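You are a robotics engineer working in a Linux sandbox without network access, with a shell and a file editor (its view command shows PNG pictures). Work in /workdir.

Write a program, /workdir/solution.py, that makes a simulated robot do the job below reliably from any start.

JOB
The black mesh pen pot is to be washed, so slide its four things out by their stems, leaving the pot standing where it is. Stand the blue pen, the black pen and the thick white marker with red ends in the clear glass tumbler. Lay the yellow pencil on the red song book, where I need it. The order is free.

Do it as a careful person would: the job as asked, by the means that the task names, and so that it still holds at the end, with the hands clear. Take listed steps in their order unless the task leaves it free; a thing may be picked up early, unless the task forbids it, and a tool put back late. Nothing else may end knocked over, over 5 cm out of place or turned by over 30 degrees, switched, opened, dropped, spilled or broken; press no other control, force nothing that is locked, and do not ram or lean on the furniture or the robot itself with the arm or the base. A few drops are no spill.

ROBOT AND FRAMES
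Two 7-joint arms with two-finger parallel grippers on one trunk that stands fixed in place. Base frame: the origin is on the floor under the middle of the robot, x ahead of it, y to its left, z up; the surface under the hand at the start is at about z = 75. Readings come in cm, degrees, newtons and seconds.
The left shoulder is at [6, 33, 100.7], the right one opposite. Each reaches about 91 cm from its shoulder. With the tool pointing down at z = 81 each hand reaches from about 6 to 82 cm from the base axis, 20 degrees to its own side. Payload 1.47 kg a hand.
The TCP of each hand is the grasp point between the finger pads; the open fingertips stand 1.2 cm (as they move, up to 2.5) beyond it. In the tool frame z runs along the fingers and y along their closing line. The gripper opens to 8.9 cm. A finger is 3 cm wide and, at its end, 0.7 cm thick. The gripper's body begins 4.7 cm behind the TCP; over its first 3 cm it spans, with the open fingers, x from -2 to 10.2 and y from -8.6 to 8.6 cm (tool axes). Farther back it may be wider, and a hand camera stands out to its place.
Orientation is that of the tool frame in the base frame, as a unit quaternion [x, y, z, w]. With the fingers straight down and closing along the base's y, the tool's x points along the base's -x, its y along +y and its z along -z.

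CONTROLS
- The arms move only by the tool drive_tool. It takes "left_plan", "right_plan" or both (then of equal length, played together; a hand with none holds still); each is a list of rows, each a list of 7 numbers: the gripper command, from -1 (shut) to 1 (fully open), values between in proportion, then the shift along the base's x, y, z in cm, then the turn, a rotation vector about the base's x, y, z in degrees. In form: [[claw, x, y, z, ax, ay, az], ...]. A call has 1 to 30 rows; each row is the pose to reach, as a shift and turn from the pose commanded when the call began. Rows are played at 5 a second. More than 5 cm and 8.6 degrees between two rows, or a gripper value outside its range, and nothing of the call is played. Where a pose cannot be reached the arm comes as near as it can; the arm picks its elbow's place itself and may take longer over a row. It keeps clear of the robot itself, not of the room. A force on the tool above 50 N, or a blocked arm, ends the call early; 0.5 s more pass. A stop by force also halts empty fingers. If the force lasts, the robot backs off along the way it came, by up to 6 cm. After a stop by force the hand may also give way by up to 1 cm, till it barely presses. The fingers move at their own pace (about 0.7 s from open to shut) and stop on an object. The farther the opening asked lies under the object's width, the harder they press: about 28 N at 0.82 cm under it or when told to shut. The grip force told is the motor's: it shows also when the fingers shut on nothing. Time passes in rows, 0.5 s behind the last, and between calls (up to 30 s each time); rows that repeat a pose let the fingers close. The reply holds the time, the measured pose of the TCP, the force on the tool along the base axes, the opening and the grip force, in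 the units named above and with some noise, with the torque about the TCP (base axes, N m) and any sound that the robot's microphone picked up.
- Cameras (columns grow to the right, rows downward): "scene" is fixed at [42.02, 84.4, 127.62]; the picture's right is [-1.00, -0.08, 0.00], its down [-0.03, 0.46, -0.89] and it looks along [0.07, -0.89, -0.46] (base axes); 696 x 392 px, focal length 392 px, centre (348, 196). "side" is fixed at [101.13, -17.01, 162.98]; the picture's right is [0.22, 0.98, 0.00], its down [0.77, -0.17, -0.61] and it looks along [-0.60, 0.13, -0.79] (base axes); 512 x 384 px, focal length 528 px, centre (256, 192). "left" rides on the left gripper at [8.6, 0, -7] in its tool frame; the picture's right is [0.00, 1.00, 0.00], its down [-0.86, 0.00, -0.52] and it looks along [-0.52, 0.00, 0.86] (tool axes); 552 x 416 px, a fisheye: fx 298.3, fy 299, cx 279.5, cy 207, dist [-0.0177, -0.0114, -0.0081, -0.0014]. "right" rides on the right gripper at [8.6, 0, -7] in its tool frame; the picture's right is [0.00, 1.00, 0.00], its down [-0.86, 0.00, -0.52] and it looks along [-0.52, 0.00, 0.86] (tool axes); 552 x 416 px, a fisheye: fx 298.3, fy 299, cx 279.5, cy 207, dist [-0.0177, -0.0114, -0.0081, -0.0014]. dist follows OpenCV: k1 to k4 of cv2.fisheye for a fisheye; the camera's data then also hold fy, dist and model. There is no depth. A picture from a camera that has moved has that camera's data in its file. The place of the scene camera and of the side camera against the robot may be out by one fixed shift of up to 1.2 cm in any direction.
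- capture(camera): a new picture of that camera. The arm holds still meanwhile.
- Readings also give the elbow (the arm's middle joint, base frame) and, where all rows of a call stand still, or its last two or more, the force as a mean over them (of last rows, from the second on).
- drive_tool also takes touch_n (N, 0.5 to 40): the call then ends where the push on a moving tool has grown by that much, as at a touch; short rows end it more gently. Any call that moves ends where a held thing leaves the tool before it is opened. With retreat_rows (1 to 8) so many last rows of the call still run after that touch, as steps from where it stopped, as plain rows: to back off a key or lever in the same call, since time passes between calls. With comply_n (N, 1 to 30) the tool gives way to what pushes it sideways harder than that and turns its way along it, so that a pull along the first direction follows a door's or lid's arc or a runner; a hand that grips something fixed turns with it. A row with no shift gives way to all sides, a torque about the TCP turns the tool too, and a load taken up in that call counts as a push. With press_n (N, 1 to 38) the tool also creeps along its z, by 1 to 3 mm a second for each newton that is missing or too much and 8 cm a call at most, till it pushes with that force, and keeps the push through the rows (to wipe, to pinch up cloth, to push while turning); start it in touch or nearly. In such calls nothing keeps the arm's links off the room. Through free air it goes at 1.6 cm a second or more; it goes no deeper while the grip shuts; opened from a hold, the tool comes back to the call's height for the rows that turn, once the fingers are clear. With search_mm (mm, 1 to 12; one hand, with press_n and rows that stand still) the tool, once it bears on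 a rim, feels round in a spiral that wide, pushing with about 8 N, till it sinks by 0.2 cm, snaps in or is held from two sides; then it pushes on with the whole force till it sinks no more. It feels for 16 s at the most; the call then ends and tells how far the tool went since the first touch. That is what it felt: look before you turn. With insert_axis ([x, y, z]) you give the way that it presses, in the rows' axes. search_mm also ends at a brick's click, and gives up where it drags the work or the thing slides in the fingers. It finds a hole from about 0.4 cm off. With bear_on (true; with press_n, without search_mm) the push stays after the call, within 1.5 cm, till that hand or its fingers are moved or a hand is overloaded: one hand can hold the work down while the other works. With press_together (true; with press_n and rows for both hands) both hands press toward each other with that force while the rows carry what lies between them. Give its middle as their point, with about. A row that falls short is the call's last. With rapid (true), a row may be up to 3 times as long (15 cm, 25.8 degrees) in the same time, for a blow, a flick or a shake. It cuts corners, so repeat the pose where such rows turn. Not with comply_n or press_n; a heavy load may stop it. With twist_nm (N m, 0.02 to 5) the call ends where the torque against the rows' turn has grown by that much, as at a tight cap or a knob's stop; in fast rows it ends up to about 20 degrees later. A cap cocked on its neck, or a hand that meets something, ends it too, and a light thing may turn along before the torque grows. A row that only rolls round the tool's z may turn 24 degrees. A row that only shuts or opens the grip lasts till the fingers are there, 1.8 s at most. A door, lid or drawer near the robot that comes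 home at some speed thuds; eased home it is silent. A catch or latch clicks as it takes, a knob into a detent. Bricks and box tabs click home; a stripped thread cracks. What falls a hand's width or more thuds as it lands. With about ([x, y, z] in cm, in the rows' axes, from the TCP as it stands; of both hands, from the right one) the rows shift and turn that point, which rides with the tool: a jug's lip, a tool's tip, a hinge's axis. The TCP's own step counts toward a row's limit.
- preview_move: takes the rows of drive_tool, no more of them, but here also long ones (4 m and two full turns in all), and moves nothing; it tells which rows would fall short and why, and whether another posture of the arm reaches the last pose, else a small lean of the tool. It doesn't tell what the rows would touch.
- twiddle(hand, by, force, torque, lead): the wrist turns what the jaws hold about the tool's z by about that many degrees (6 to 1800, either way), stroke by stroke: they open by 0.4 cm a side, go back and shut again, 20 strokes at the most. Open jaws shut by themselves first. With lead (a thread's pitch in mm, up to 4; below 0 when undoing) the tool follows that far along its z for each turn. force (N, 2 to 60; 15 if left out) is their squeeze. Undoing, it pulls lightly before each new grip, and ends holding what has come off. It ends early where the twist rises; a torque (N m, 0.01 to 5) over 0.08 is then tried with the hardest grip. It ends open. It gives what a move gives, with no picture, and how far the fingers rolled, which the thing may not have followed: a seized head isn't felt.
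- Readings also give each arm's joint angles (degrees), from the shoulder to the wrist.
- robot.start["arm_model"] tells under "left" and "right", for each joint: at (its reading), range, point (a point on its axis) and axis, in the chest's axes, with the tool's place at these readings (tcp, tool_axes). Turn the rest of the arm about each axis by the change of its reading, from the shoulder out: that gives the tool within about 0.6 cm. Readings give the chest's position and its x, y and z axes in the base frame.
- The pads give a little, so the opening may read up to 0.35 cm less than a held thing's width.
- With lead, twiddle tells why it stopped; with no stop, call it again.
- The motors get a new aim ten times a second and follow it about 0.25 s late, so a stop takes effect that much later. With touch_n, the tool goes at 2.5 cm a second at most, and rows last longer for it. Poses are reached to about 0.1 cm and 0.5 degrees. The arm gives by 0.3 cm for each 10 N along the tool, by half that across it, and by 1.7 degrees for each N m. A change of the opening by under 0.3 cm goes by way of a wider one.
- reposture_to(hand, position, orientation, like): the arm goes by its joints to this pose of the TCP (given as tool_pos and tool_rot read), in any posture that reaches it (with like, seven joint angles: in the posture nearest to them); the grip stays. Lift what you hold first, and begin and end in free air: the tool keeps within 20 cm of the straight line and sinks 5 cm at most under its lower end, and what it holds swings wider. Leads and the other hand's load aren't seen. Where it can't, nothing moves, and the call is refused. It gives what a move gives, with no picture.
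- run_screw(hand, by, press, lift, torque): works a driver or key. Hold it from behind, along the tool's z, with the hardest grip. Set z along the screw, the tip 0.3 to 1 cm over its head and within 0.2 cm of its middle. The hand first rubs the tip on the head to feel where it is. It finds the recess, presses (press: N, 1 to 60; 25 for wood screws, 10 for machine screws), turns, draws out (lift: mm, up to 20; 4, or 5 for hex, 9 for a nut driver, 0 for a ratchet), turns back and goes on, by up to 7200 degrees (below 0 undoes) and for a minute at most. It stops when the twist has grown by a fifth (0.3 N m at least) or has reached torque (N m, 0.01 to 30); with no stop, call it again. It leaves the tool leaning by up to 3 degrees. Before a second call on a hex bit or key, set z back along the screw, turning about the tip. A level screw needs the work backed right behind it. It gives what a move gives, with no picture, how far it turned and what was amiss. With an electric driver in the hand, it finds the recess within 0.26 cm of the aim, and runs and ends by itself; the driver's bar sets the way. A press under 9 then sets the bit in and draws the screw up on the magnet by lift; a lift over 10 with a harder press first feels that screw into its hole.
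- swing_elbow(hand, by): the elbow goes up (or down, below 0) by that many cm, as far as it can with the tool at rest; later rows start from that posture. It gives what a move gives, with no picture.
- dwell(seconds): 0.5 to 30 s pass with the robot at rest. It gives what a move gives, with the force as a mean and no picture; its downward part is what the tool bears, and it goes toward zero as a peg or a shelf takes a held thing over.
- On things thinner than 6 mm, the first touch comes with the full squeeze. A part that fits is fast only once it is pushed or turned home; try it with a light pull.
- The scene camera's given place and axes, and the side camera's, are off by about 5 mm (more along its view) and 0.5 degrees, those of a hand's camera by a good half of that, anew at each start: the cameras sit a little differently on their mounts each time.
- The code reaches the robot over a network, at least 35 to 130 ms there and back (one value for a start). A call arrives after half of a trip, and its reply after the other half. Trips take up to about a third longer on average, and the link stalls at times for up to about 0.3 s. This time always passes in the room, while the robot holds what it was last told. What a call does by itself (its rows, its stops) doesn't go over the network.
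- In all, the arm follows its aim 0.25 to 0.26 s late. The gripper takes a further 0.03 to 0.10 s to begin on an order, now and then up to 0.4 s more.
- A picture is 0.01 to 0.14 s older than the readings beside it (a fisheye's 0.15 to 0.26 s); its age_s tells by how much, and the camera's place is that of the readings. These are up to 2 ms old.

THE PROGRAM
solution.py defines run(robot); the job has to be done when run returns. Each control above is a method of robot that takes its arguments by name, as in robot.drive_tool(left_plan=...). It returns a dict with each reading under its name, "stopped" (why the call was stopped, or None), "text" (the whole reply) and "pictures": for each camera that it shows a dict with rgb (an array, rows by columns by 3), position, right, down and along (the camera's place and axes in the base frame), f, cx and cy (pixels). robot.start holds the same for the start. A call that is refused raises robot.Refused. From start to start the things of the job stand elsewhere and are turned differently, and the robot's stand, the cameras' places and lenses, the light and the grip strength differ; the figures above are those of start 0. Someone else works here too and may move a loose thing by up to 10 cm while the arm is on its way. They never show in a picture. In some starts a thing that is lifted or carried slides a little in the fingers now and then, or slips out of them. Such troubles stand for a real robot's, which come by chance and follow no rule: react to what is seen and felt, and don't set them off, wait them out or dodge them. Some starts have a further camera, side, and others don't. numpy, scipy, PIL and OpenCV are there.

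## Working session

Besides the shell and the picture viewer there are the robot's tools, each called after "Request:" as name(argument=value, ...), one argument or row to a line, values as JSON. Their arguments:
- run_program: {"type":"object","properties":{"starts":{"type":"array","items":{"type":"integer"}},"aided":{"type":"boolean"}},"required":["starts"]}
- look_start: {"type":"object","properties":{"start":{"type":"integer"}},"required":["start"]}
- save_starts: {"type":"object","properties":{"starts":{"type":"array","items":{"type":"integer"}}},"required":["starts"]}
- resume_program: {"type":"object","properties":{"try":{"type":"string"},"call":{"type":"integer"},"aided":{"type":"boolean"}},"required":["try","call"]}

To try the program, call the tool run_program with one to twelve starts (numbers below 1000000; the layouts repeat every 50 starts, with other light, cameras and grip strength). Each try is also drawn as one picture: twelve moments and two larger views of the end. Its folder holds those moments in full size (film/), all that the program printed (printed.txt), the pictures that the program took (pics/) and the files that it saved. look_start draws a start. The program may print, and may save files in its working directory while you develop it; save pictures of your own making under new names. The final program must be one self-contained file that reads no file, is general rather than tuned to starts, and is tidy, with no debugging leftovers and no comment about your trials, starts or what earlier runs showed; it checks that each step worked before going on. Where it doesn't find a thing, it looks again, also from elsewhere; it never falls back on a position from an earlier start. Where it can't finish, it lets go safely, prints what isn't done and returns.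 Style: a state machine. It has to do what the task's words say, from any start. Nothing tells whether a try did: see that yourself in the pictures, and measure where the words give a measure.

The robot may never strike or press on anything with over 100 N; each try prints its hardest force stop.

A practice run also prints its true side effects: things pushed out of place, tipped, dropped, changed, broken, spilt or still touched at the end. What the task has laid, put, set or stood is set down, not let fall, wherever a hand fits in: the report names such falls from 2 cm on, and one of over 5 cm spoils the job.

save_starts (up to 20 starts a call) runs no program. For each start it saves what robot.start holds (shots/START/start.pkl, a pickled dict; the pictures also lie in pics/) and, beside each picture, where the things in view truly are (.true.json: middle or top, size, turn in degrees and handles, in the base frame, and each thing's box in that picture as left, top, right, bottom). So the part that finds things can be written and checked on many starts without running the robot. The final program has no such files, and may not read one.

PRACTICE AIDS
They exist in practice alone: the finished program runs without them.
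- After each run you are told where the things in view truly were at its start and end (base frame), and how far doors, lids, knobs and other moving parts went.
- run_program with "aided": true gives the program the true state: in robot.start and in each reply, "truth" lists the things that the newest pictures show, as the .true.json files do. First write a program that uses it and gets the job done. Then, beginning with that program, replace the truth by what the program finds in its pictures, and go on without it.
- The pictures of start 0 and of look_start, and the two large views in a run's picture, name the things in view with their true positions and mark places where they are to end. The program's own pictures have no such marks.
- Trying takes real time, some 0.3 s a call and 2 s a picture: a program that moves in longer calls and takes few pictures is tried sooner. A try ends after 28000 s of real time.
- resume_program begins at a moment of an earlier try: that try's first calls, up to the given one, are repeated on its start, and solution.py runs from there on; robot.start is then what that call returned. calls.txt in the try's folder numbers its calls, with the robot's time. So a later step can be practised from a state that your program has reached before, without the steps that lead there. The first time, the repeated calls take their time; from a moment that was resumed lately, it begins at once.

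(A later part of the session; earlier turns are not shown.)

View /workdir/v/a.png

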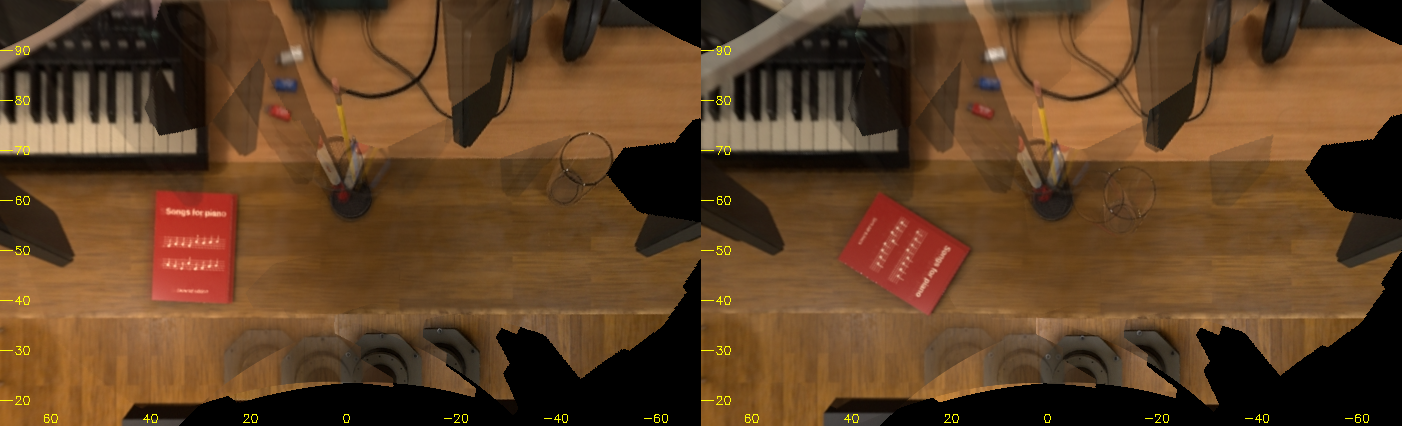

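```bash
cd /workdir && ls && wc -l src/* && cat src/a_base.py
```

```text
build.py
c1.pkl
c2.pkl
cal0.py
cal1.py
devlib.py
exp1.py
lib2.py
m2.py
mont.py
o1.txt
o2.txt
old
pics
prof.py
px1.pkl
px2.pkl
ring2.pkl
runs
shots
solution.py
src
start0
summ.py
t_black.py
t_cache.py
t_col.py
t_dbg.py
t_desk.py
t_insp.py
t_prof.py
t_px.py
t_ring.py
t_ring2.py
t_see.py
tr.sh
v
  251 src/a_base.py
  317 src/b_see.py
  385 src/c_move.py
  339 src/d_job.py
   64 src/exp2.py
   69 src/kin.py
   43 src/z_dev.py
 1468 total
"""Empty the pen pot: stand the three pens in the tumbler, lay the pencil on the song book.

Lengths are in cm, angles in degrees and forces in newtons, all in the base frame unless a
name says otherwise. A pose is a pair: the TCP's place and the tool's axes as matrix columns.
"""
from collections import Counter
from dataclasses import dataclass, replace
from enum import Enum, auto
from itertools import combinations, product

import cv2
import numpy as np
from scipy.optimize import least_squares
from scipy.spatial.transform import Rotation

DESK = 75.0
WORK_AREA = np.array([[28.0, -64.0], [84.0, 64.0]])
UP = np.array([0.0, 0.0, 1.0])
FINE = 0.125

TOOL_DOWN = np.diag([-1.0, 1.0, -1.0])
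CAMERA_AT = np.array([8.6, 0.0, -7.0])
CAMERA_LOOKS = np.array([-0.517, 0.0, 0.856])
CAMERA_PITCH = 58.9
FULL_OPENING = 8.9

RANDOM = np.random.default_rng(0)


# ---------------------------------------------------------------- geometry

def unit(v):
    v = np.asarray(v, float)
    return v / (np.linalg.norm(v, axis=-1, keepdims=True) + 1e-12)


def heading(angle):
    """Level unit vectors at these angles from the base's x."""
    a = np.radians(angle)
    return np.stack([np.cos(a), np.sin(a), np.zeros_like(a)], -1)


def turn(vector):
    """Rotation matrices of rotation vectors."""
    vector = np.asarray(vector, float)
    flat = Rotation.from_rotvec(vector.reshape(-1, 3), degrees=True).as_matrix()
    return flat.reshape(vector.shape + (3,))


def turn_between(start, end):
    """Rotation vectors that take the first orientations to the second."""
    delta = end @ np.swapaxes(start, -1, -2)
    flat = Rotation.from_matrix(delta.reshape(-1, 3, 3)).as_rotvec(degrees=True)
    return flat.reshape(delta.shape[:-1])


def rotate(R, v):
    return (R @ np.asarray(v, float)[..., None])[..., 0]


def tool_axes(yaw, tilt):
    """The tool pointing down, tilted towards the heading yaw, with its camera behind it."""
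    return turn([0, 0, yaw]) @ turn([0, -tilt, 0]) @ TOOL_DOWN


def grid(low, high, step):
    """Points that fill a box, in an array shaped like the box."""
    ticks = [np.arange(a, b + 1e-6, step) for a, b in zip(low, high)]
    return np.stack(np.meshgrid(*ticks, indexing="ij"), -1)


def spheres(points, radius):
    """Rows of (x, y, z, radius)."""
    return np.column_stack([points, np.full(len(points), radius)])


def ramp(value, zero, one):
    return np.clip((value - zero) / (one - zero), 0, 1)


def climb(score, start, spread, rounds=14, samples=90):
    """Maximise a vectorised score near a guess; gives the best vector and its score."""
    centre, spread = np.array(start, float), np.array(spread, float)
    best = centre
    for _ in range(rounds):
        trials = centre + RANDOM.normal(size=(samples, len(centre))) * spread
        trials[:2] = best, centre
        scores = score(trials)
        elite = trials[np.argsort(-scores)[:samples // 7]]
        spread = 0.4 * spread + 0.6 * np.sqrt(((elite - centre) ** 2).mean(0))
        best, centre = elite[0], elite.mean(0)
    return best, float(scores.max())


# ---------------------------------------------------------------- the things

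@dataclass(frozen=True)
class Kind:
    """A pen or pencil. Its bands are (from, to, colour), measured from its blunt end."""
    name: str
    length: float
    radius: float
    bands: tuple
    goal: str

    @property
    def main_band(self):
        return max(self.bands, key=lambda band: band[1] - band[0])


MARKER = Kind("marker", 13.5, 0.87, ((0, 0.6, "red"), (0.6, 8.8, "white"), (8.8, 12.8, "red")), "tumbler")
BLUE_PEN = Kind("blue pen", 14.2, 0.5, ((0.8, 9.1, "blue"),), "tumbler")
BLACK_PEN = Kind("black pen", 14.2, 0.5, ((0.85, 12.7, "black"),), "tumbler")
PENCIL = Kind("pencil", 17.2, 0.38, ((2.1, 15.6, "yellow"),), "book")
KINDS = (MARKER, BLUE_PEN, BLACK_PEN, PENCIL)


@dataclass
class Rod:
    """Where a pen or pencil is: its blunt end, and the direction from there to its point."""
    kind: Kind
    end: np.ndarray
    axis: np.ndarray
    score: float = 0.0

    def at(self, distance):
        return self.end + np.asarray(distance, float)[..., None] * self.axis

    @property
    def middle(self):
        return self.at(self.kind.length / 2)

    @property
    def ends(self):
        return self.at([0, self.kind.length])

    @property
    def foot(self):
        return min(self.ends, key=lambda point: point[2])

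    @property
    def head(self):
        return max(self.ends, key=lambda point: point[2])

    def balls(self):
        """Spheres (x, y, z, radius) that fill the rod."""
        radius = self.kind.radius
        return spheres(self.at(np.linspace(radius / 2, self.kind.length - radius / 2, 24)), radius + 0.05)

    def in_tool(self, pose):
        return replace(self, end=(self.end - pose[0]) @ pose[1], axis=self.axis @ pose[1])

    def in_base(self, pose):
        return replace(self, end=pose[0] + pose[1] @ self.end, axis=pose[1] @ self.axis)


@dataclass
class Cup:
    """The pot or the tumbler: heights of its rim and inner floor, and its radii there."""
    name: str
    rim: float
    floor: float
    rim_radius: float
    floor_radius: float
    centre: np.ndarray = None

    def point(self, z):
        return np.array([*self.centre, z])

    def balls(self):
        """Spheres (x, y, z, radius) that outline the wall."""
        rings = [self.point(self.rim - drop) + self.rim_radius * heading(np.arange(0, 360, step))
                 for drop, step in ((0.05, 9), (2, 20), (4.5, 20), (7, 20))]
        return spheres(np.vstack(rings), 0.18)

    def dark_parts(self):
        """Spheres that cover the rim and, of the pot, also the floor."""
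        rim = self.point(self.rim) + self.rim_radius * heading(np.arange(0, 360, 3))
        if self.name != POT.name:
            return spheres(rim, 0.1)
        floor = grid([-4, -4, 0], [4, 4, 0], 0.4).reshape(-1, 3)
        floor = floor[np.linalg.norm(floor, axis=1) < self.floor_radius + 0.1]
        return spheres(np.vstack([rim, self.point(self.floor) + floor]), 0.24)

    def holds(self, rod):
        foot, head = rod.foot, rod.head
        return (np.linalg.norm(foot[:2] - self.centre) < self.rim_radius
                and foot[2] < self.rim - 4 and head[2] > self.rim)


POT = Cup("pot", DESK + 9.7, DESK + 0.35, 3.9, 3.7)
TUMBLER = Cup("tumbler", DESK + 9.2, DESK + 1.0, 3.92, 2.7)


@dataclass
class Book:
    """The song book; its yaw is the heading of its long side."""
    centre: np.ndarray
    yaw: float
    name = "book"
    top = DESK + 1.4
    half_size = np.array([10.5, 7.75])

    def point(self, z):
        return np.array([*self.centre, z])

    def inset(self, points):
        """How far inside the cover's edges these points lie, seen from above."""
        local = (points[..., :2] - self.centre) @ turn([0, 0, self.yaw])[:2, :2]
        return (self.half_size - np.abs(local)).min(-1)

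    def holds(self, rod):
        return (self.inset(rod.ends).min() > -1 and self.inset(rod.middle) > 2
                and rod.head[2] < self.top + 1.8)


# ---------------------------------------------------------------- the gripper's shape

def fingertip(opening):
    """How far beyond the TCP the fingertips stand; they ride on swinging links."""
    return np.sqrt(5.5 ** 2 - (opening / 2 - 0.9) ** 2) - 3.0


def gripper_boxes(opening, shut_to=None):
    """Low and high corners, in tool axes, of the boxes that fill the gripper's +y half.

    With shut_to they also fill the room that the fingers sweep while they shut so far.
    """
    outer = opening / 2
    inner = outer if shut_to is None else shut_to / 2
    tip = fingertip(opening)
    return np.array([
        [[-1.55, inner, tip - 2.1], [1.55, outer + 0.75, tip]],
        [[-1.6, inner, tip - 4.2], [1.6, outer + 1.4, tip - 2.1]],
        [[-1.8, inner + 0.2, tip - 5.4], [1.8, outer + 2.6, tip - 4.2]],
        [[-1.8, min(inner + 0.2, 1.2), -8.0], [1.8, outer + 4.2, tip - 5.4]],
        [[-2.3, 0, -7.7], [2.3, 5.2, -4.7]],
        [[-4.0, 0, -26.0], [4.0, 5.6, -7.7]],
        [[-6.6, 0, -13.0], [-3.0, 3.8, -7.7]],
        [[6.6, 0, -11.0], [11.0, 2.2, -5.2]],
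        [[3.0, 0, -14.0], [9.0, 1.2, -8.0]],
    ])


def box_corners(boxes):
    """The corners of the gripper's boxes and of their mirror images, box by box."""
    picks = np.array(list(product((0, 1), repeat=3)))
    corners = boxes[:, picks, np.arange(3)]
    return np.concatenate([corners, corners * [1, -1, 1]])
```

```bash
cd /workdir && cat src/b_see.py
```

```text
# ---------------------------------------------------------------- seeing

class View:
    """One picture of a hand camera, as maps of how well each pixel fits each colour."""

    def __init__(self, picture, mount, opening):
        """mount is the camera's shift and turn on its hand; calibrate() refines it in place."""
        self.picture, self.mount = picture, mount
        self.told_axes = np.column_stack([picture[key] for key in ("right", "down", "along")])
        self.open = self._open_pixels(opening)
        self.maps = self._colour_maps()

    @property
    def position(self):
        return self.picture["position"] + self.told_axes @ self.mount[:3]

    @property
    def axes(self):
        return self.told_axes @ turn(self.mount[3:])

    def _pixels(self, local):
        """Fisheye projection of points in the camera's axes."""
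        lens = self.picture
        x, y, z = np.moveaxis(local.astype(np.float32), -1, 0)
        off = np.hypot(x, y) + 1e-6
        angle = np.minimum(np.arctan2(off, z), 1.25)
        k1, k2, k3, k4 = map(float, lens["dist"])
        square = angle * angle
        scale = angle * (1 + square * (k1 + square * (k2 + square * (k3 + square * k4)))) / off
        return np.stack([lens["cx"] + lens["f"] * scale * x, lens["cy"] + lens["fy"] * scale * y], -1)

    def _open_pixels(self, opening):
        """1 where neither the gripper nor the lens's border hides the room."""
        lens = self.picture
        mask = np.zeros(lens["rgb"].shape[:2], np.uint8)
        cv2.circle(mask, (int(lens["cx"]), int(lens["cy"])), int(0.95 * lens["f"]), 1, -1)
        axes = np.column_stack([np.cross([0, 1, 0], CAMERA_LOOKS), [0, 1, 0], CAMERA_LOOKS])
        for corners in box_corners(gripper_boxes(opening)[:5]):
            outline = cv2.convexHull(self._pixels((corners - CAMERA_AT) @ axes).astype(np.int32))
            cv2.fillConvexPoly(mask, outline, 0)
        return cv2.erode(mask, np.ones((9, 9)), borderValue=0).astype(np.float32)

    def _colour_maps(self):
        """Colours are judged against the desk's wood, which takes out the light and the cast."""
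        rgb = cv2.GaussianBlur(self.picture["rgb"].astype(np.float32), (0, 0), 0.7)
        red, green, blue = np.moveaxis(np.log(rgb + 5), -1, 0)
        warm, cool = red - green, blue - green
        wood = (self.open > 0) & (np.abs(warm - 0.42) < 0.2) & (np.abs(cool + 0.62) < 0.3)
        if wood.sum() < 2000:
            wood = self.open > 0
        warm, cool = warm - np.median(warm[wood]), cool - np.median(cool[wood])
        self.light = np.log(rgb @ np.float32([0.3, 0.59, 0.11]) + 5)
        self.light -= np.percentile(self.light[wood], 35)
        grey = cool - warm
        self.warmth = -grey
        red, blue = ramp(warm, 0.25, 0.55), ramp(grey, 0.8, 1.25)
        yellow = ramp(-cool, 0.3, 0.75) * ramp(warm, 0.15, 0.05)
        white = ramp(grey, 0.25, 0.5) * ramp(grey, 1.2, 0.95) * ramp(self.light, -0.05, 0.35)
        plain = (1 - red) * (1 - blue) * (1 - yellow)
        maps = {
            "red": red,
            "yellow": yellow,
            "blue": blue,
            "white": white,
            "black": ramp(grey - self.light, 0.4, 1.15) * plain,
            "grey": ramp(grey, 0.25, 0.55),
            "wood": ramp(grey, 0.55, 0.35) * ramp(self.light, -1.0, -0.7) * plain,
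            "plain": plain * (1 - white),
        }
        return {name: (values * self.open).astype(np.float32) for name, values in maps.items()}

    def thin(self, colour):
        """The map of a colour without its broad patches."""
        disc = cv2.getStructuringElement(cv2.MORPH_ELLIPSE, (41, 41) if colour == "white" else (25, 25))
        return cv2.morphologyEx(self.maps[colour], cv2.MORPH_TOPHAT, disc)

    def discount(self, balls):
        """Take the pixels that these spheres cover out of the evidence for or against black."""
        local = (balls[:, :3] - self.position) @ self.axes
        sizes = self.picture["f"] * balls[:, 3] / np.linalg.norm(local, axis=1)
        for pixel, size in zip(np.rint(self._pixels(local)).astype(int).tolist(), sizes):
            for name in ("black", "plain"):
                cv2.circle(self.maps[name], pixel, int(size + 1), 0, -1)

    def sample(self, images, points):
        """The values of up to four images where these points show, along a last axis."""
        pixels = self._pixels((points - self.position) @ self.axes).reshape(-1, 2)
        count = len(pixels)
        pixels = np.resize(pixels, (count // 1024 + 1, 1024, 2)).astype(np.float32)
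        values = cv2.remap(np.dstack(images), pixels, None, cv2.INTER_LINEAR)
        return values.reshape(-1, len(images))[:count].reshape(points.shape[:-1] + (len(images),))


def mean_seen(views, image_of, points, least=1.0):
    """The mean of a map at these points, over the views that show them."""
    total = sum(view.sample([image_of(view), view.open], points) for view in views)
    return total[..., 0] / np.maximum(total[..., 1], least)


def rim_scores(view, cup, points):
    """For each point of a fine grid as a cup's centre: how much of its rim is seen, and could be.

    The pot's rim is a colourless line on the warm wood, the tumbler's a thin dark one.
    """
    image, gap = (view.warmth, 0.45) if cup.name == POT.name else (view.light, 0.3)
    values, shows = np.moveaxis(view.sample([image, view.open], points), -1, 0)
    reach = int((cup.rim_radius + gap) / FINE) + 2
    values, shows = np.pad(values, reach), np.pad(cv2.erode(shows.copy(), np.ones((7, 7))), reach)
    rows, columns = points.shape[:2]

    def shifted(image, offset):
        row, column = reach + np.rint(offset[:2] / FINE).astype(int)
        return image[row:row + rows, column:column + columns]

    found, shown = 0.0, 0.0
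    arcs = heading(np.arange(0, 360, 3.6)).reshape(-1, 5, 3)
    for arc in arcs:
        inside, on, outside = (sum(shifted(values, spoke * (cup.rim_radius + off)) for spoke in arc) / len(arc)
                               for off in (-gap, 0, gap))
        line = ramp(np.minimum(inside, outside) - on, 0.04, 0.17)
        visible = shifted(shows, arc[2] * cup.rim_radius)
        found = found + visible * (line + cv2.dilate(line, np.ones((3, 3)))) / 2
        shown = shown + visible
    return np.array([found, shown]) / len(arcs)


def level_grid(near, reach, z, step):
    """A level grid round a point, or over the whole work area."""
    low, high = WORK_AREA if near is None else (near[:2] - reach, near[:2] + reach)
    return grid([*low, z], [*high, z], step)[:, :, 0]


def peak(scores, points):
    """The place and the value of the highest score on a grid."""
    best = np.unravel_index(scores.argmax(), scores.shape)
    return points[best][:2].copy(), scores[best]


def rim_near(view, cup, reach):
    """The best rim within reach of a cup's noted place: its centre, its score and its visible share."""
    points = level_grid(cup.centre, reach + cup.rim_radius + 0.6, cup.rim, FINE)
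    found, shown = rim_scores(view, cup, points)
    near = np.linalg.norm(points[..., :2] - cup.centre, axis=-1) < reach
    scores = cv2.GaussianBlur(found / (shown + 0.2), (0, 0), 0.7) * near
    return (*peak(scores, points), shown[near].mean())


def find_cup(views, cup, near=None, not_at=()):
    """Find a cup by its rim; the pot's floor is a grey disc, while the tumbler's shows the wood."""
    points = level_grid(near, 17, cup.rim, FINE)
    rims = [rim_scores(view, cup, points) for view in views]
    slack = np.ones((5, 5) if near is not None else (9, 9))
    found = sum((rim[0] + 2 * cv2.dilate(rim[0], slack)) / 3 for rim in rims)
    scores = found / (sum(rim[1] for rim in rims) + 0.4)
    points[..., 2] = cup.floor
    grey = mean_seen(views, lambda view: view.maps["grey"], points)
    radius = np.linalg.norm(grid([-5, -5], [5, 5], FINE), axis=-1)
    floor, around = (cv2.filter2D(grey, -1, part / part.sum(), borderType=cv2.BORDER_CONSTANT)
                     for part in (radius < 3.7, (radius > 4.2) & (radius < 5)))
    scores *= ramp(floor - around, 0.1, 0.4) if cup.name == POT.name else ramp(floor - around, 0.55, 0.35)
    wood = cv2.blur(mean_seen(views, lambda view: view.maps["wood"], points), (141, 141))
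    scores *= ramp(wood, 0.25, 0.45)
    for place in not_at:
        scores[np.linalg.norm(points[..., :2] - place, axis=-1) < 6] = 0
    centre, score = peak(scores, points)
    trace('cup', cup.name, len(views), centre, 'score %.2f floor %.2f wood %.2f second %.2f' % (score, (floor - around).ravel()[scores.argmax()], wood.ravel()[scores.argmax()], scores[np.linalg.norm(points[..., :2] - centre, axis=-1) > 4].max()))
    return replace(cup, centre=centre) if score > 0.25 else None


def calibrate(mount, sightings):
    """Refine a camera's mount in place, so that its rays to the middle of one rim meet there.

    Each sighting holds a rim's height and, for several views of it, the ray in the camera's axes.
    """
    def misses(trial):
        gaps = [trial / 0.25]
        for height, rays in sightings:
            places = np.array([view.picture["position"] + view.told_axes @ trial[:3] for view, _ in rays])
            ways = np.array([view.told_axes @ turn(trial[3:]) @ ray for view, ray in rays])
            hits = places + ways * (height - places[:, 2:]) / ways[:, 2:]
            gaps.append((hits - hits.mean(0))[:, :2].ravel() / 0.08)
        return np.concatenate(gaps)

    mount[:] = least_squares(misses, np.zeros(6), loss="soft_l1", f_scale=2.0).x


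def find_book(views, near=None):
    """Find the red rectangle of the book's cover."""
    step = 0.5
    points = level_grid(near, 28, Book.top, step)
    red = np.max([view.sample([view.maps["red"]], points)[..., 0] for view in views], axis=0)
    offsets = grid([-15, -15], [15, 15], step)
    best_score, best = 0.0, None
    for yaw in range(0, 180, 4):
        inset = Book(np.zeros(2), yaw).inset(offsets)
        kernel = (inset > 0) * np.where(inset < 2, 2.0, 0.5) - ((inset <= 0) & (inset > -2)) * 2.0
        scores = cv2.filter2D(red, -1, kernel / kernel[inset > 0].sum(), borderType=cv2.BORDER_CONSTANT)
        place = np.unravel_index(scores.argmax(), scores.shape)
        if scores[place] > best_score:
            best_score, best = scores[place], Book(points[place][:2].copy(), yaw)
    trace('book', len(views), best, 'score %.2f' % best_score)
    return best if best_score > 0.45 else None


def rod_scores(views, kind, ends, axes):
    """How well the views show a bar with this kind's bands and width at each trial place."""
    stations = np.arange(-1.4, kind.length + 1.5, 0.4)
    colours = sorted({band[2] for band in kind.bands})
    wanted = np.zeros((len(stations), len(colours)))
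    for start, stop, colour in kind.bands:
        wanted[(stations >= start) & (stations < stop), colours.index(colour)] = 1
    unwanted = np.outer(wanted.sum(1) == 0, [colour == kind.main_band[2] for colour in colours])
    flank = kind.radius + 0.3
    across = np.array([-flank, -0.6 * kind.radius, 0, 0.6 * kind.radius, flank])
    bulge = np.array([0, 0.8, 1, 0.8, 0]) * kind.radius
    spine = ends[:, None] + stations[:, None] * axes[:, None]
    total = 0.0
    for view in views:
        side = np.cross(axes, unit(view.position - spine[:, len(stations) // 2]))
        broadside, side = np.linalg.norm(side, axis=1), unit(side)
        lanes = across[:, None] * side[:, None] + bulge[:, None] * np.cross(side, axes)[:, None]
        telling = view.maps["plain"] if colours == ["black"] else view.open
        seen = view.sample([view.maps[colour] for colour in colours] + [telling],
                           spine[:, :, None] + lanes[:, None])
        visible = seen[:, :, 1:4, -1:].min(2)
        beside = seen[:, :, ::4, :-1]
        bar = seen[:, :, 1:4, :-1].mean(2) - 0.8 * beside.max(2) - 0.2 * beside.min(2)
        evidence = ((bar - 0.2) * wanted - np.maximum(bar, 0) * unwanted) * visible
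        total = total + evidence.sum((1, 2)) * ramp(broadside, 0.1, 0.6)
    return total / wanted.sum() / len(views)


def fit_rod(views, guess, spread, penalty):
    """Refine a rod's place; penalty(ends, axes) weighs against unlikely places."""
    kind = guess.kind
    across = unit(np.cross(guess.axis, [0.6, 0.7, 0.2]))
    frame = np.array([across, np.cross(guess.axis, across), guess.axis])

    def places(x):
        axes = unit(guess.axis + x[:, 3:] @ frame[:2] / 5)
        return guess.at(5) + x[:, :3] @ frame - 5 * axes, axes

    def score(x):
        return rod_scores(views, kind, *places(x)) - penalty(*places(x))

    best, value = climb(score, np.zeros(5), spread * np.array([1, 1, 2.5, 1, 1]))
    ends, axes = places(best[None])
    return Rod(kind, ends[0], axes[0], value)


def find_rod(views, kind, low, high, penalty):
    """The best fit of a rod inside a box: lines through the voxels of its colour, refined."""
    step = 0.4
    start, stop, colour = kind.main_band
    voxels = grid(low, high, step)
    evidence = mean_seen(views, lambda view: view.thin(colour), voxels, least=min(len(views), 2.0))
    order = np.argsort(-evidence, axis=None)[:900]
    seeds = voxels.reshape(-1, 3)[order]
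    chance = evidence.ravel()[order].astype(float) ** 4 + 1e-9
    first, second = seeds[RANDOM.choice(len(seeds), (2, 40000), p=chance / chance.sum())]
    apart = np.linalg.norm(second - first, axis=1)
    usable = np.flatnonzero((apart > 2) & (apart < stop - start))[:12000]
    if not len(usable):
        return None
    axes = unit(second[usable] - first[usable])
    lead = start + RANDOM.random(len(usable)) * (stop - start - apart[usable])
    ends = first[usable] - lead[:, None] * axes
    points = ends[:, None] + np.linspace(start, stop, 14)[:, None] * axes[:, None]
    cells = np.rint((points - low) / step).astype(int) + 1
    cells = np.clip(cells, 0, np.array(evidence.shape) + 1)
    rough = np.pad(evidence, 1)[tuple(np.moveaxis(cells, -1, 0))].mean(1) - penalty(ends, axes)
    keep = np.argsort(-rough)[:500]
    ends, axes = ends[keep], axes[keep]
    scores = rod_scores(views, kind, ends, axes) - penalty(ends, axes)
    fits = []
    for _ in range(3):
        best = scores.argmax()
        fits.append(fit_rod(views, Rod(kind, ends[best], axes[best]), 0.2, penalty))
        alike = (np.linalg.norm(ends - ends[best], axis=1) < 2) & (axes @ axes[best] > 0.97)
        scores[alike] = -9
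    return max(fits, key=lambda rod: rod.score)


def standing_in(cup, kind):
    """A penalty for the places of a rod that does not stand on this cup's floor."""
    def penalty(ends, axes):
        feet = ends + kind.length * axes * (axes[:, 2:] < 0)
        rise = (cup.rim - feet[:, 2:]) / np.maximum(np.abs(axes[:, 2:]), 0.3)
        at_rim = feet + rise * axes * np.sign(axes[:, 2:])
        outside = (np.maximum(np.linalg.norm(feet[:, :2] - cup.centre, axis=1) - cup.floor_radius, 0)
                   + np.maximum(np.linalg.norm(at_rim[:, :2] - cup.centre, axis=1) - cup.rim_radius, 0))
        return 0.05 * np.abs(feet[:, 2] - cup.floor) + 0.1 * outside
    return penalty


def lying_about(kind):
    """A penalty for the places of a rod that does not lie on the desk or the book."""
    def penalty(ends, axes):
        heights = ends[:, 2:] + axes[:, 2:] * [0, kind.length] - DESK - kind.radius
        sunk, afloat = np.maximum(-heights, 0), np.maximum(heights - 1.4, 0)
        return (0.1 * sunk + 0.02 * np.minimum(afloat, 3) + 0.005 * np.abs(heights)).sum(1)
    return penalty


def find_clutter(views, known):
    """Spheres over the broad patches of the desk that are neither wood nor a known thing."""
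    points = grid([*WORK_AREA[0], DESK], [*WORK_AREA[1], DESK], 0.5)[:, :, 0]
    seen = np.array([view.sample([view.maps["wood"], view.open], points) for view in views])
    taken = (seen[..., 0].max(0) < 0.5) & (seen[..., 1].max(0) > 0.5) & (known.book.inset(points) < -2)
    for cup in (known.pot, known.tumbler):
        taken &= np.linalg.norm(points[..., :2] - cup.centre, axis=-1) > 8
    taken = cv2.erode(taken.astype(np.uint8), np.ones((7, 7)))
    places = points[::4, ::4][taken[::4, ::4] > 0]
    return np.vstack([np.column_stack([places + height * UP, np.full(len(places), 2.5)])
                      for height in (2, 6)])
```

```bash
cd /workdir && cat src/c_move.py
```

```text
# ---------------------------------------------------------------- the arms

class Arm:
    """An arm's kinematics, for judging which poses it reaches with its elbow up."""

    LOW = np.array([-100, -60, -175, 45, -130, 18, -166])
    HIGH = np.array([130, 100, 175, 165, 130, 135, 166])

    def __init__(self, start, side):
        model = start["arm_model"][side]
        chest, frame = np.array(start["chest position"]), np.array(start["chest axes"])
        self.mirror = 1.0 if side == "right" else -1.0
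        self.at = np.array(model["at"])
        self.points = np.array(model["point"]) @ frame + chest
        self.axes = unit(np.array(model["axis"]) @ frame)
        self.tcp = np.array(model["tcp"]) @ frame + chest
        self.tool = Rotation.from_matrix((np.array(model["tool_axes"]) @ frame).T).as_matrix()

    def bearing(self, points):
        """The heading of points as seen from the shoulder."""
        offset = points - self.points[0]
        return np.degrees(np.arctan2(offset[..., 1], offset[..., 0]))

    def forward(self, joints):
        """Tool places, tool axes and Jacobians for rows of joint angles."""
        count = len(joints)
        R, shift = np.tile(np.eye(3), (count, 1, 1)), np.zeros((count, 3))
        axes, points = np.empty((2, count, 7, 3))
        for i in range(7):
            axes[:, i], points[:, i] = R @ self.axes[i], R @ self.points[i] + shift
            R = R @ turn((joints[:, i, None] - self.at[i]) * self.axes[i])
            shift = points[:, i] - R @ self.points[i]
        tcp = R @ self.tcp + shift
        linear = np.radians(np.cross(axes, tcp[:, None] - points))
        return tcp, R @ self.tool, np.concatenate([linear, axes / 3], 2).transpose(0, 2, 1)

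    def solve(self, p, R, seed=None):
        """Joint angles for poses, and by how many degrees each keeps inside the easy range."""
        if seed is None:
            joints = np.tile([0.0, 10, 0, 90, 0, 80, 0], (len(p), 1))
            joints[:, 0] = self.mirror * self.bearing(p - 25 * R[:, :, 2])
            _, now, jacobian = self.forward(joints)
            joints[:, 6] = 3 * (turn_between(now, R) * jacobian[:, 3:, 6]).sum(1)
        else:
            joints = np.array(np.broadcast_to(seed, (len(p), 7)))
        for _ in range(25):
            place, now, jacobian = self.forward(joints)
            error = np.concatenate([p - place, turn_between(now, R) / 3], 1)
            jacobian[:, :, 2] = 0
            back = jacobian.transpose(0, 2, 1)
            step = rotate(back, np.linalg.solve(jacobian @ back + 1e-3 * np.eye(6), error[..., None])[..., 0])
            joints += step / np.maximum(1, np.abs(step).max(1, keepdims=True) / 20)
            if np.abs(step).max() < 0.05:
                break
        if seed is None:
            joints[:, 6] = (joints[:, 6] + 180) % 360 - 180
        margin = np.minimum(joints - self.LOW, self.HIGH - joints).min(1)
        return joints, np.where(np.abs(error).max(1) < 0.3, margin, -99.0)


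class Hand:
    """One arm with its gripper and camera, and their latest readings."""

    def __init__(self, robot, side):
        self.robot, self.side = robot, side
        self.arm = Arm(robot.start, side)
        self.mount = np.zeros(6)
        self.calibration_views = []
        self.asked_opening = FULL_OPENING
        self.held = None
        self.parked = False
        self.read(robot.start)

    def read(self, reply):
        rotation = Rotation.from_quat(reply[self.side + "_tool_rot"]).as_matrix()
        self.pose = np.array(reply[self.side + "_tool_pos"]), rotation
        self.joints = np.array(reply[self.side + "_joint angles"])
        self.opening = reply[self.side + "_gripper_width"]
        self.stopped = reply["stopped"]

    def upright_joints(self):
        """The joint angles that give the present pose with the elbow up."""
        joints = self.arm.solve(self.pose[0][None], self.pose[1][None])[0][0]
        joints[6] += 360 * np.round((self.joints[6] - joints[6]) / 360)
        return joints

    def drive(self, way, step=3.0, settle=0, **options):
        """Go through these poses in straight lines; true if the tool arrived at the last."""
        poses, last = [], self.pose
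        for pose in way:
            shift, twist = pose[0] - last[0], turn_between(last[1], pose[1])
            count = int(np.ceil(max(np.linalg.norm(shift) / step, np.linalg.norm(twist) / 7.5, 1)))
            poses += [(last[0] + shift * part, turn(twist * part) @ last[1])
                      for part in np.arange(1, count + 1) / count]
            last = pose
        poses += [last] * settle
        claw = 2 * self.asked_opening / FULL_OPENING - 1
        self.parked = False
        for first in range(0, len(poses), 30):
            rows = [[claw, *(p - self.pose[0]), *turn_between(self.pose[1], R)]
                    for p, R in poses[first:first + 30]]
            self.read(self.robot.drive_tool(**{self.side + "_plan": np.array(rows).tolist()}, **options))
            if self.stopped or not self.is_at(poses[first:first + 30][-1]):
                trace('   drive ended', self.stopped, self.pose[0], 'goal', last[0], self.joints)
                return False
        return True

    def is_at(self, pose):
        return (np.linalg.norm(pose[0] - self.pose[0]) < 0.7
                and np.linalg.norm(turn_between(self.pose[1], pose[1])) < 3)

    def shift(self, vector, **options):
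        return self.drive([(self.pose[0] + vector, self.pose[1])], **options)

    def grip(self, opening):
        """Open or shut the fingers where the tool stands."""
        self.asked_opening = opening
        claw = 2 * opening / FULL_OPENING - 1
        self.read(self.robot.drive_tool(**{self.side + "_plan": [[claw, 0, 0, 0, 0, 0, 0]] * 3}))

    def raise_elbow(self):
        if abs(self.joints[2]) > 25:
            before = self.joints
            try:
                self.read(self.robot.swing_elbow(hand=self.side, by=15))
            except self.robot.Refused:
                pass
            trace('   elbow', before, self.joints)

    def still_holds(self):
        """Whether the fingers have a stem between them; forgets the held thing if not."""
        if self.held is not None and self.opening < self.held.kind.radius * 0.6:
            self.held = None
        return self.held is not None

    def look(self):
        picture = self.robot.capture(camera=self.side)["pictures"][self.side]
        return View(picture, self.mount, self.opening)

    def learn_mount(self, views):
        """Calibrate the camera on the first dozen pictures that the empty hand takes."""
        if self.held is None and len(self.calibration_views) < 12:
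            self.calibration_views += views
            calibrate(self.calibration_views)
            trace('mount', self.side, len(self.calibration_views), self.mount)


# ---------------------------------------------------------------- planning

class World:
    """What the robot knows of the desk."""

    def __init__(self):
        self.pot = self.tumbler = self.book = None
        self.rods = {}
        self.clutter = np.zeros((0, 4))

    def obstacles(self, around, without=None):
        """The spheres near these points that stand for everything but the given kind of rod."""
        things = [self.pot, self.tumbler] + [rod for kind, rod in self.rods.items() if kind is not without]
        balls = np.vstack([thing.balls() for thing in things if thing] + [self.clutter])
        near = ((balls[:, :3] > around.min(0) - 24) & (balls[:, :3] < around.max(0) + 24)).all(1)
        return np.vstack([balls[near], [0, 0, 0, 0]])

    def ground(self, points):
        if self.book is None:
            return np.full(points.shape[:-1], DESK)
        return np.where(self.book.inset(points) > -0.3, Book.top, DESK)

    def headroom(self, p, R, boxes):
        """How far the gripper stays above the desk and the book in each pose."""
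        corners = p[:, None] + box_corners(boxes).reshape(-1, 3) @ R.transpose(0, 2, 1)
        return (corners[..., 2] - self.ground(corners)).min(1)

    def cup_of(self, rod):
        return next((cup for cup in (self.pot, self.tumbler) if cup.holds(rod)), None)


def gripper_gap(p, R, boxes, balls):
    """The least distance between the gripper's boxes and the spheres in each pose."""
    local = ((balls[:, :3] - p[:, None]) @ R).astype(np.float32)
    local[..., 1] = np.abs(local[..., 1])
    gaps = [np.linalg.norm(np.maximum(np.maximum(low - local, local - high), 0), axis=-1)
            for low, high in boxes.astype(np.float32)]
    return (np.min(gaps, axis=0) - balls[:, 3]).min(1)


def rod_gap(kind, ends, axes, balls):
    """The least distance between a rod and the spheres for each of its places."""
    offsets = balls[:, :3] - ends[:, None]
    along = np.clip(rotate(offsets, axes), kind.radius / 2, kind.length - kind.radius / 2)
    apart = np.linalg.norm(offsets - along[..., None] * axes[:, None], axis=-1)
    return (apart - balls[:, 3]).min(1) - kind.radius


def free_room(hand, world, p, R):
    """The least distance of the gripper, and of what it holds, from everything else."""
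    boxes = gripper_boxes(max(hand.opening, hand.asked_opening))
    balls = world.obstacles(p)
    room = np.minimum(gripper_gap(p, R, boxes, balls), world.headroom(p, R, boxes))
    if hand.held is not None:
        kind, ends, axes = hand.held.kind, p + R @ hand.held.end, R @ hand.held.axis
        lowest = np.minimum(ends[:, 2], ends[:, 2] + kind.length * axes[:, 2])
        room = np.min([room, rod_gap(kind, ends, axes, balls), lowest - Book.top], axis=0)
    return room


def plan_route(hand, world, pose, joints):
    """Poses that lead to a goal: the joints turn evenly, and the tool rises over what is between."""
    start = hand.upright_joints()
    count = int(max(np.abs(joints - start).max() / 6, np.linalg.norm(pose[0] - hand.pose[0]) / 2)) + 2
    part = np.linspace(0, 1, count)[:, None]
    seeds = start + part * (joints - start)
    p, R, _ = hand.arm.forward(seeds)
    p += (1 - part) * (hand.pose[0] - p[0]) + part * (pose[0] - p[-1])
    R[0], R[-1] = hand.pose[1], pose[1]
    needed = min(2.0, 0.85 * free_room(hand, world, p[[0, -1]], R[[0, -1]]).min())
    inward = -heading(hand.arm.bearing(p)) * np.sin(np.pi * part)
    best_room, best = 0.2, None
    for rise, pull in sorted(product((0, 2, 4, 7, 11, 16), (0, 5, 10)), key=sum):
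        level = np.maximum(p[:, 2], min(p[0, 2], p[-1, 2]) + rise)
        way = np.column_stack([(p + pull * inward)[:, :2], level])
        room = free_room(hand, world, way, R).min()
        if room > best_room and hand.arm.solve(way, R, seeds)[1].min() > -18:
            best_room, best = room, list(zip(way, R))[0 if rise else 1:] + ([pose] if rise else [])
        if best and best_room >= needed:
            break
    trace('   route', count, 'rise', rise, pull, 'room %.1f needed %.1f' % (best_room, needed), pose[0], joints.round())
    return best


def plan_view(hand, world, target, bearing, pitch, distance):
    """A free and reachable pose that looks at the target about so, and its joint angles."""
    options = list(product((0, 4, 8, 13), (0, -9, 9, -17), (0, 12, -12)))
    options.sort(key=lambda o: o[0] / 4 + abs(o[1]) / 9 + abs(o[2]) / 11)
    R = np.array([tool_axes(bearing + swing, CAMERA_PITCH - pitch - dip) for _, dip, swing in options])
    back = distance + np.array([option[0] for option in options])
    p = target - rotate(R, back[:, None] * CAMERA_LOOKS + CAMERA_AT)
    joints, margin = hand.arm.solve(p, R)
    fit = np.flatnonzero((margin > 0) & (free_room(hand, world, p, R) > 2.5))
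    return ((p[fit[0]], R[fit[0]]), joints[fit[0]]) if len(fit) else None


def tool_about(direction, roll, slant):
    """Tool axes whose fingers shut across a rod, rolled round it and slanted from its direction."""
    level = np.cross(UP, direction)
    level = unit(np.where(np.linalg.norm(level, axis=-1, keepdims=True) < 1e-3, [0, 1, 0], level))
    closing = rotate(turn(roll[:, None] * direction), level)
    along = rotate(turn(-slant[:, None] * closing), direction)
    return np.stack([np.cross(closing, along), closing, along], -1)


@dataclass
class Move:
    """A planned grasp or set-down: the pose at the thing, and the free pose to come from."""
    pose: tuple
    ready: tuple
    joints: np.ndarray
    opening: float
    lift: np.ndarray = None


def best_reachable(arm, p, R, shifts, scores, count=1):
    """The best trials whose poses are reached both in place and at each shift from it."""
    picks = np.argsort(-scores)[:700]
    picks = picks[np.isfinite(scores[picks])]
    if not len(picks):
        return []
    joints, margin = arm.solve(p[picks], R[picks])
    shifted = [arm.solve((p + shift)[picks], R[picks], joints) for shift in shifts]
    margin = np.min([margin] + [solved[1] for solved in shifted], axis=0)
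    total = scores[picks] + 0.05 * np.minimum(margin, 20)
    order = [i for i in np.argsort(-total) if margin[i] > -5][:count]
    return [(picks[i], shifted[0][0][i]) for i in order]


def grasp_trials(rod, standing):
    """Rows of (from which end, roll, slant, distance from that end, place across the pads)."""
    if standing:
        ends, rolls = [float(rod.axis[2] > 0)], range(0, 360, 15)
        if rod.kind.goal == "book":
            return product(ends, rolls, (-60, 45, 55, 65, 75), (2.5, 3.5, 4.5, 5.5), (-0.5, 0, 0.5))
        return product(ends, rolls, (-30, -15, 0, 12, 24, 36, 50), (1.0, 1.5, 2.0, 2.5), (-0.6, 0, 0.6))
    distances = (3.5, 5, 7, 8.5) if rod.kind.goal == "book" else (2.0, 2.7, 3.4)
    return product((0, 1), (0, 180), (-90, -82, -74, 74, 82, 90), distances, (0,))


def plan_grasp(hand, world, rod):
    """The grasp with most room round the fingers and most stem between them, or None."""
    kind, cup = rod.kind, world.cup_of(rod)
    standing = abs(rod.axis[2]) > 0.6
    flipped, roll, slant, distance, across = np.array(list(grasp_trials(rod, standing)), float).T
    direction = rod.axis * (1 - 2 * flipped[:, None])
    R = tool_about(direction, roll, slant)
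    held_at = rod.at(flipped * kind.length) + distance[:, None] * direction
    depth = np.full(len(R), 1.5 if kind.goal == "book" else 1.0)
    p = held_at - across[:, None] * R[:, :, 0] - depth[:, None] * R[:, :, 2]
    width, tip = 2 * kind.radius, fingertip(2 * kind.radius)
    if not standing:
        sunk = np.maximum(0.12 - world.headroom(p, R, gripper_boxes(width)), 0)
        back = sunk / np.maximum(-R[:, 2, 2], 0.3)
        p, depth = p - back[:, None] * R[:, :, 2], depth + back

    balls, own = world.obstacles(p, without=kind), rod.balls()
    approach = -6.0 * R[:, :, 2]
    openings = (width + 2.0, width + 1.2)
    rooms = [np.min([gripper_gap(p, R, gripper_boxes(opening, width), balls),
                     gripper_gap(p + approach / 2, R, gripper_boxes(opening), balls),
                     gripper_gap(p + approach, R, gripper_boxes(opening), balls),
                     np.full(len(p), (opening - width) / 2)], axis=0) for opening in openings]
    room = np.max(rooms, axis=0)
    sine, cosine = np.sin(np.radians(slant)), np.cos(np.radians(slant))
    overlap = np.minimum((tip - depth) / (cosine + 1e-3), (1.5 - across * np.sign(sine)) / (np.abs(sine) + 1e-3))
    scores = (3.0 * room + 0.8 * np.minimum(distance + overlap, 5.0) - 0.4 * np.abs(across)
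              - 0.6 * (slant < 0) - 0.5 * flipped + (0 if standing else 4.0 * (tip - depth)))
    scores -= 0.02 * np.abs(np.abs(slant) - (65 if kind.goal == "book" else 15)) * standing
    unfit = ((room < 0.05) | (depth > tip + 0.05) | (R[:, 2, 2] > -0.1)
             | (gripper_gap(p, R, gripper_boxes(width)[3:], own) < 0)
             | (world.headroom(p, R, gripper_boxes(openings[0])) < 0.05))
    scores[unfit] = -np.inf

    rise = cup.rim + 2.2 - rod.foot[2] if cup else 9.0
    lifts = [rise * UP]
    if cup:
        lifts.insert(0, rise * rod.axis / rod.axis[2])
    for lift in lifts:
        for i, joints in best_reachable(hand.arm, p, R, (approach, lift), scores, count=25):
            if plan_set_down(hand, world, rod.in_tool((p[i], R[i])), getattr(world, kind.goal)):
                trace('grasp', kind.name, 'roll %d slant %d dist %.1f across %.1f depth %.2f room %.2f' % (roll[i], slant[i], distance[i], across[i], depth[i], room[i]), p[i], R[i][:, 2], joints.round(), lift)
                opening = openings[int(rooms[1][i] > rooms[0][i] + 0.1)]
                return Move((p[i], R[i]), (p[i] + approach[i], R[i]), joints, opening, lift)
    trace('no grasp', kind.name, 'best', scores.max(), room.max())
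    return None


def leaning_places(cup, kind):
    """Feet and downward directions for a rod that leans outward, just short of the cup's rim."""
    bearing, inset = np.array(list(product(range(0, 360, 15), (0.65, 1.4, 2.2)))).T
    outward = heading(bearing)
    feet = cup.point(cup.floor) + (cup.floor_radius - kind.radius - inset)[:, None] * outward
    at_rim = cup.point(cup.rim) + (cup.rim_radius - kind.radius - 0.5) * outward
    return feet, unit(feet - at_rim), -0.4 * inset


def lying_places(book, kind):
    """Far ends and directions for a rod across the middle of the book, dipping to that end."""
    skew, flip = np.array(list(product(range(-50, 51, 10), (0, 180)))).T
    direction = unit(heading(book.yaw + skew + flip) - 0.04 * UP)
    far_ends = book.point(book.top + kind.radius) + direction * [1, 1, 0] * kind.length / 2
    return far_ends, direction, -0.015 * np.abs(skew)


def plan_set_down(hand, world, held, goal):
    """How to lower a rod, given in tool axes, into a cup or onto the book; or None."""
    kind, on_book = held.kind, isinstance(goal, Book)
    tips = held.ends
    near, far = tips[np.argsort(np.linalg.norm(tips, axis=1))]
    pointing = unit(far - near)
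    feet, directions, liking = lying_places(goal, kind) if on_book else leaning_places(goal, kind)

    others = [rod for other, rod in world.rods.items() if other is not kind]
    rod_balls = np.vstack([rod.balls() for rod in others] + [[0, 0, 0, 0]])
    fit = np.min([rod_gap(kind, feet + rise * UP, -directions, rod_balls) for rise in range(0, 14, 2)], axis=0)
    liking = liking + 3.0 * np.minimum(fit, 1.0) - 0.4 * np.clip(fit - 1.0, 0, 2) * (not on_book)
    places = np.argsort(-liking)[:24]
    rolls = (0.0, 180.0) if on_book else np.arange(0.0, 360, 15)
    place, roll = np.repeat(places, len(rolls)), np.tile(rolls, len(places))
    across = unit([0, 1, 0] - pointing[1] * pointing)
    in_tool = np.column_stack([np.cross(across, pointing), across, pointing])
    R = tool_about(directions[place], roll, np.zeros(len(roll))) @ in_tool.T
    p = feet[place] - R @ far

    opening = 2 * kind.radius + 1.6
    boxes, balls = gripper_boxes(opening, 0), world.obstacles(p, without=kind)
    p += np.maximum(-world.headroom(p, R, boxes[:1]), 0)[:, None] * UP
    room = np.min([gripper_gap(p + shift, R, boxes, balls) for shift in (0, 3 * UP, -4 * R[:, :, 2])], axis=0)
    scores = liking[place] + 2.0 * np.minimum(room, 1.2)
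    scores[(room < 0.1) | (R[:, 2, 2] > 0.1) | (world.headroom(p, R, boxes[3:]) < 1)] = -np.inf
    hover = (12.0 if on_book else goal.rim - goal.floor + 3.0) * UP
    for i, joints in best_reachable(hand.arm, p, R, (hover,), scores):
        trace('set down', kind.name, goal.name, 'fit %.2f room %.2f' % (fit[place[i]], room[i]), 'foot', feet[place[i]], directions[place[i]], 'z', R[i][:, 2], joints.round())
        return Move((p[i], R[i]), (p[i] + hover, R[i]), joints, opening)
    return None
```

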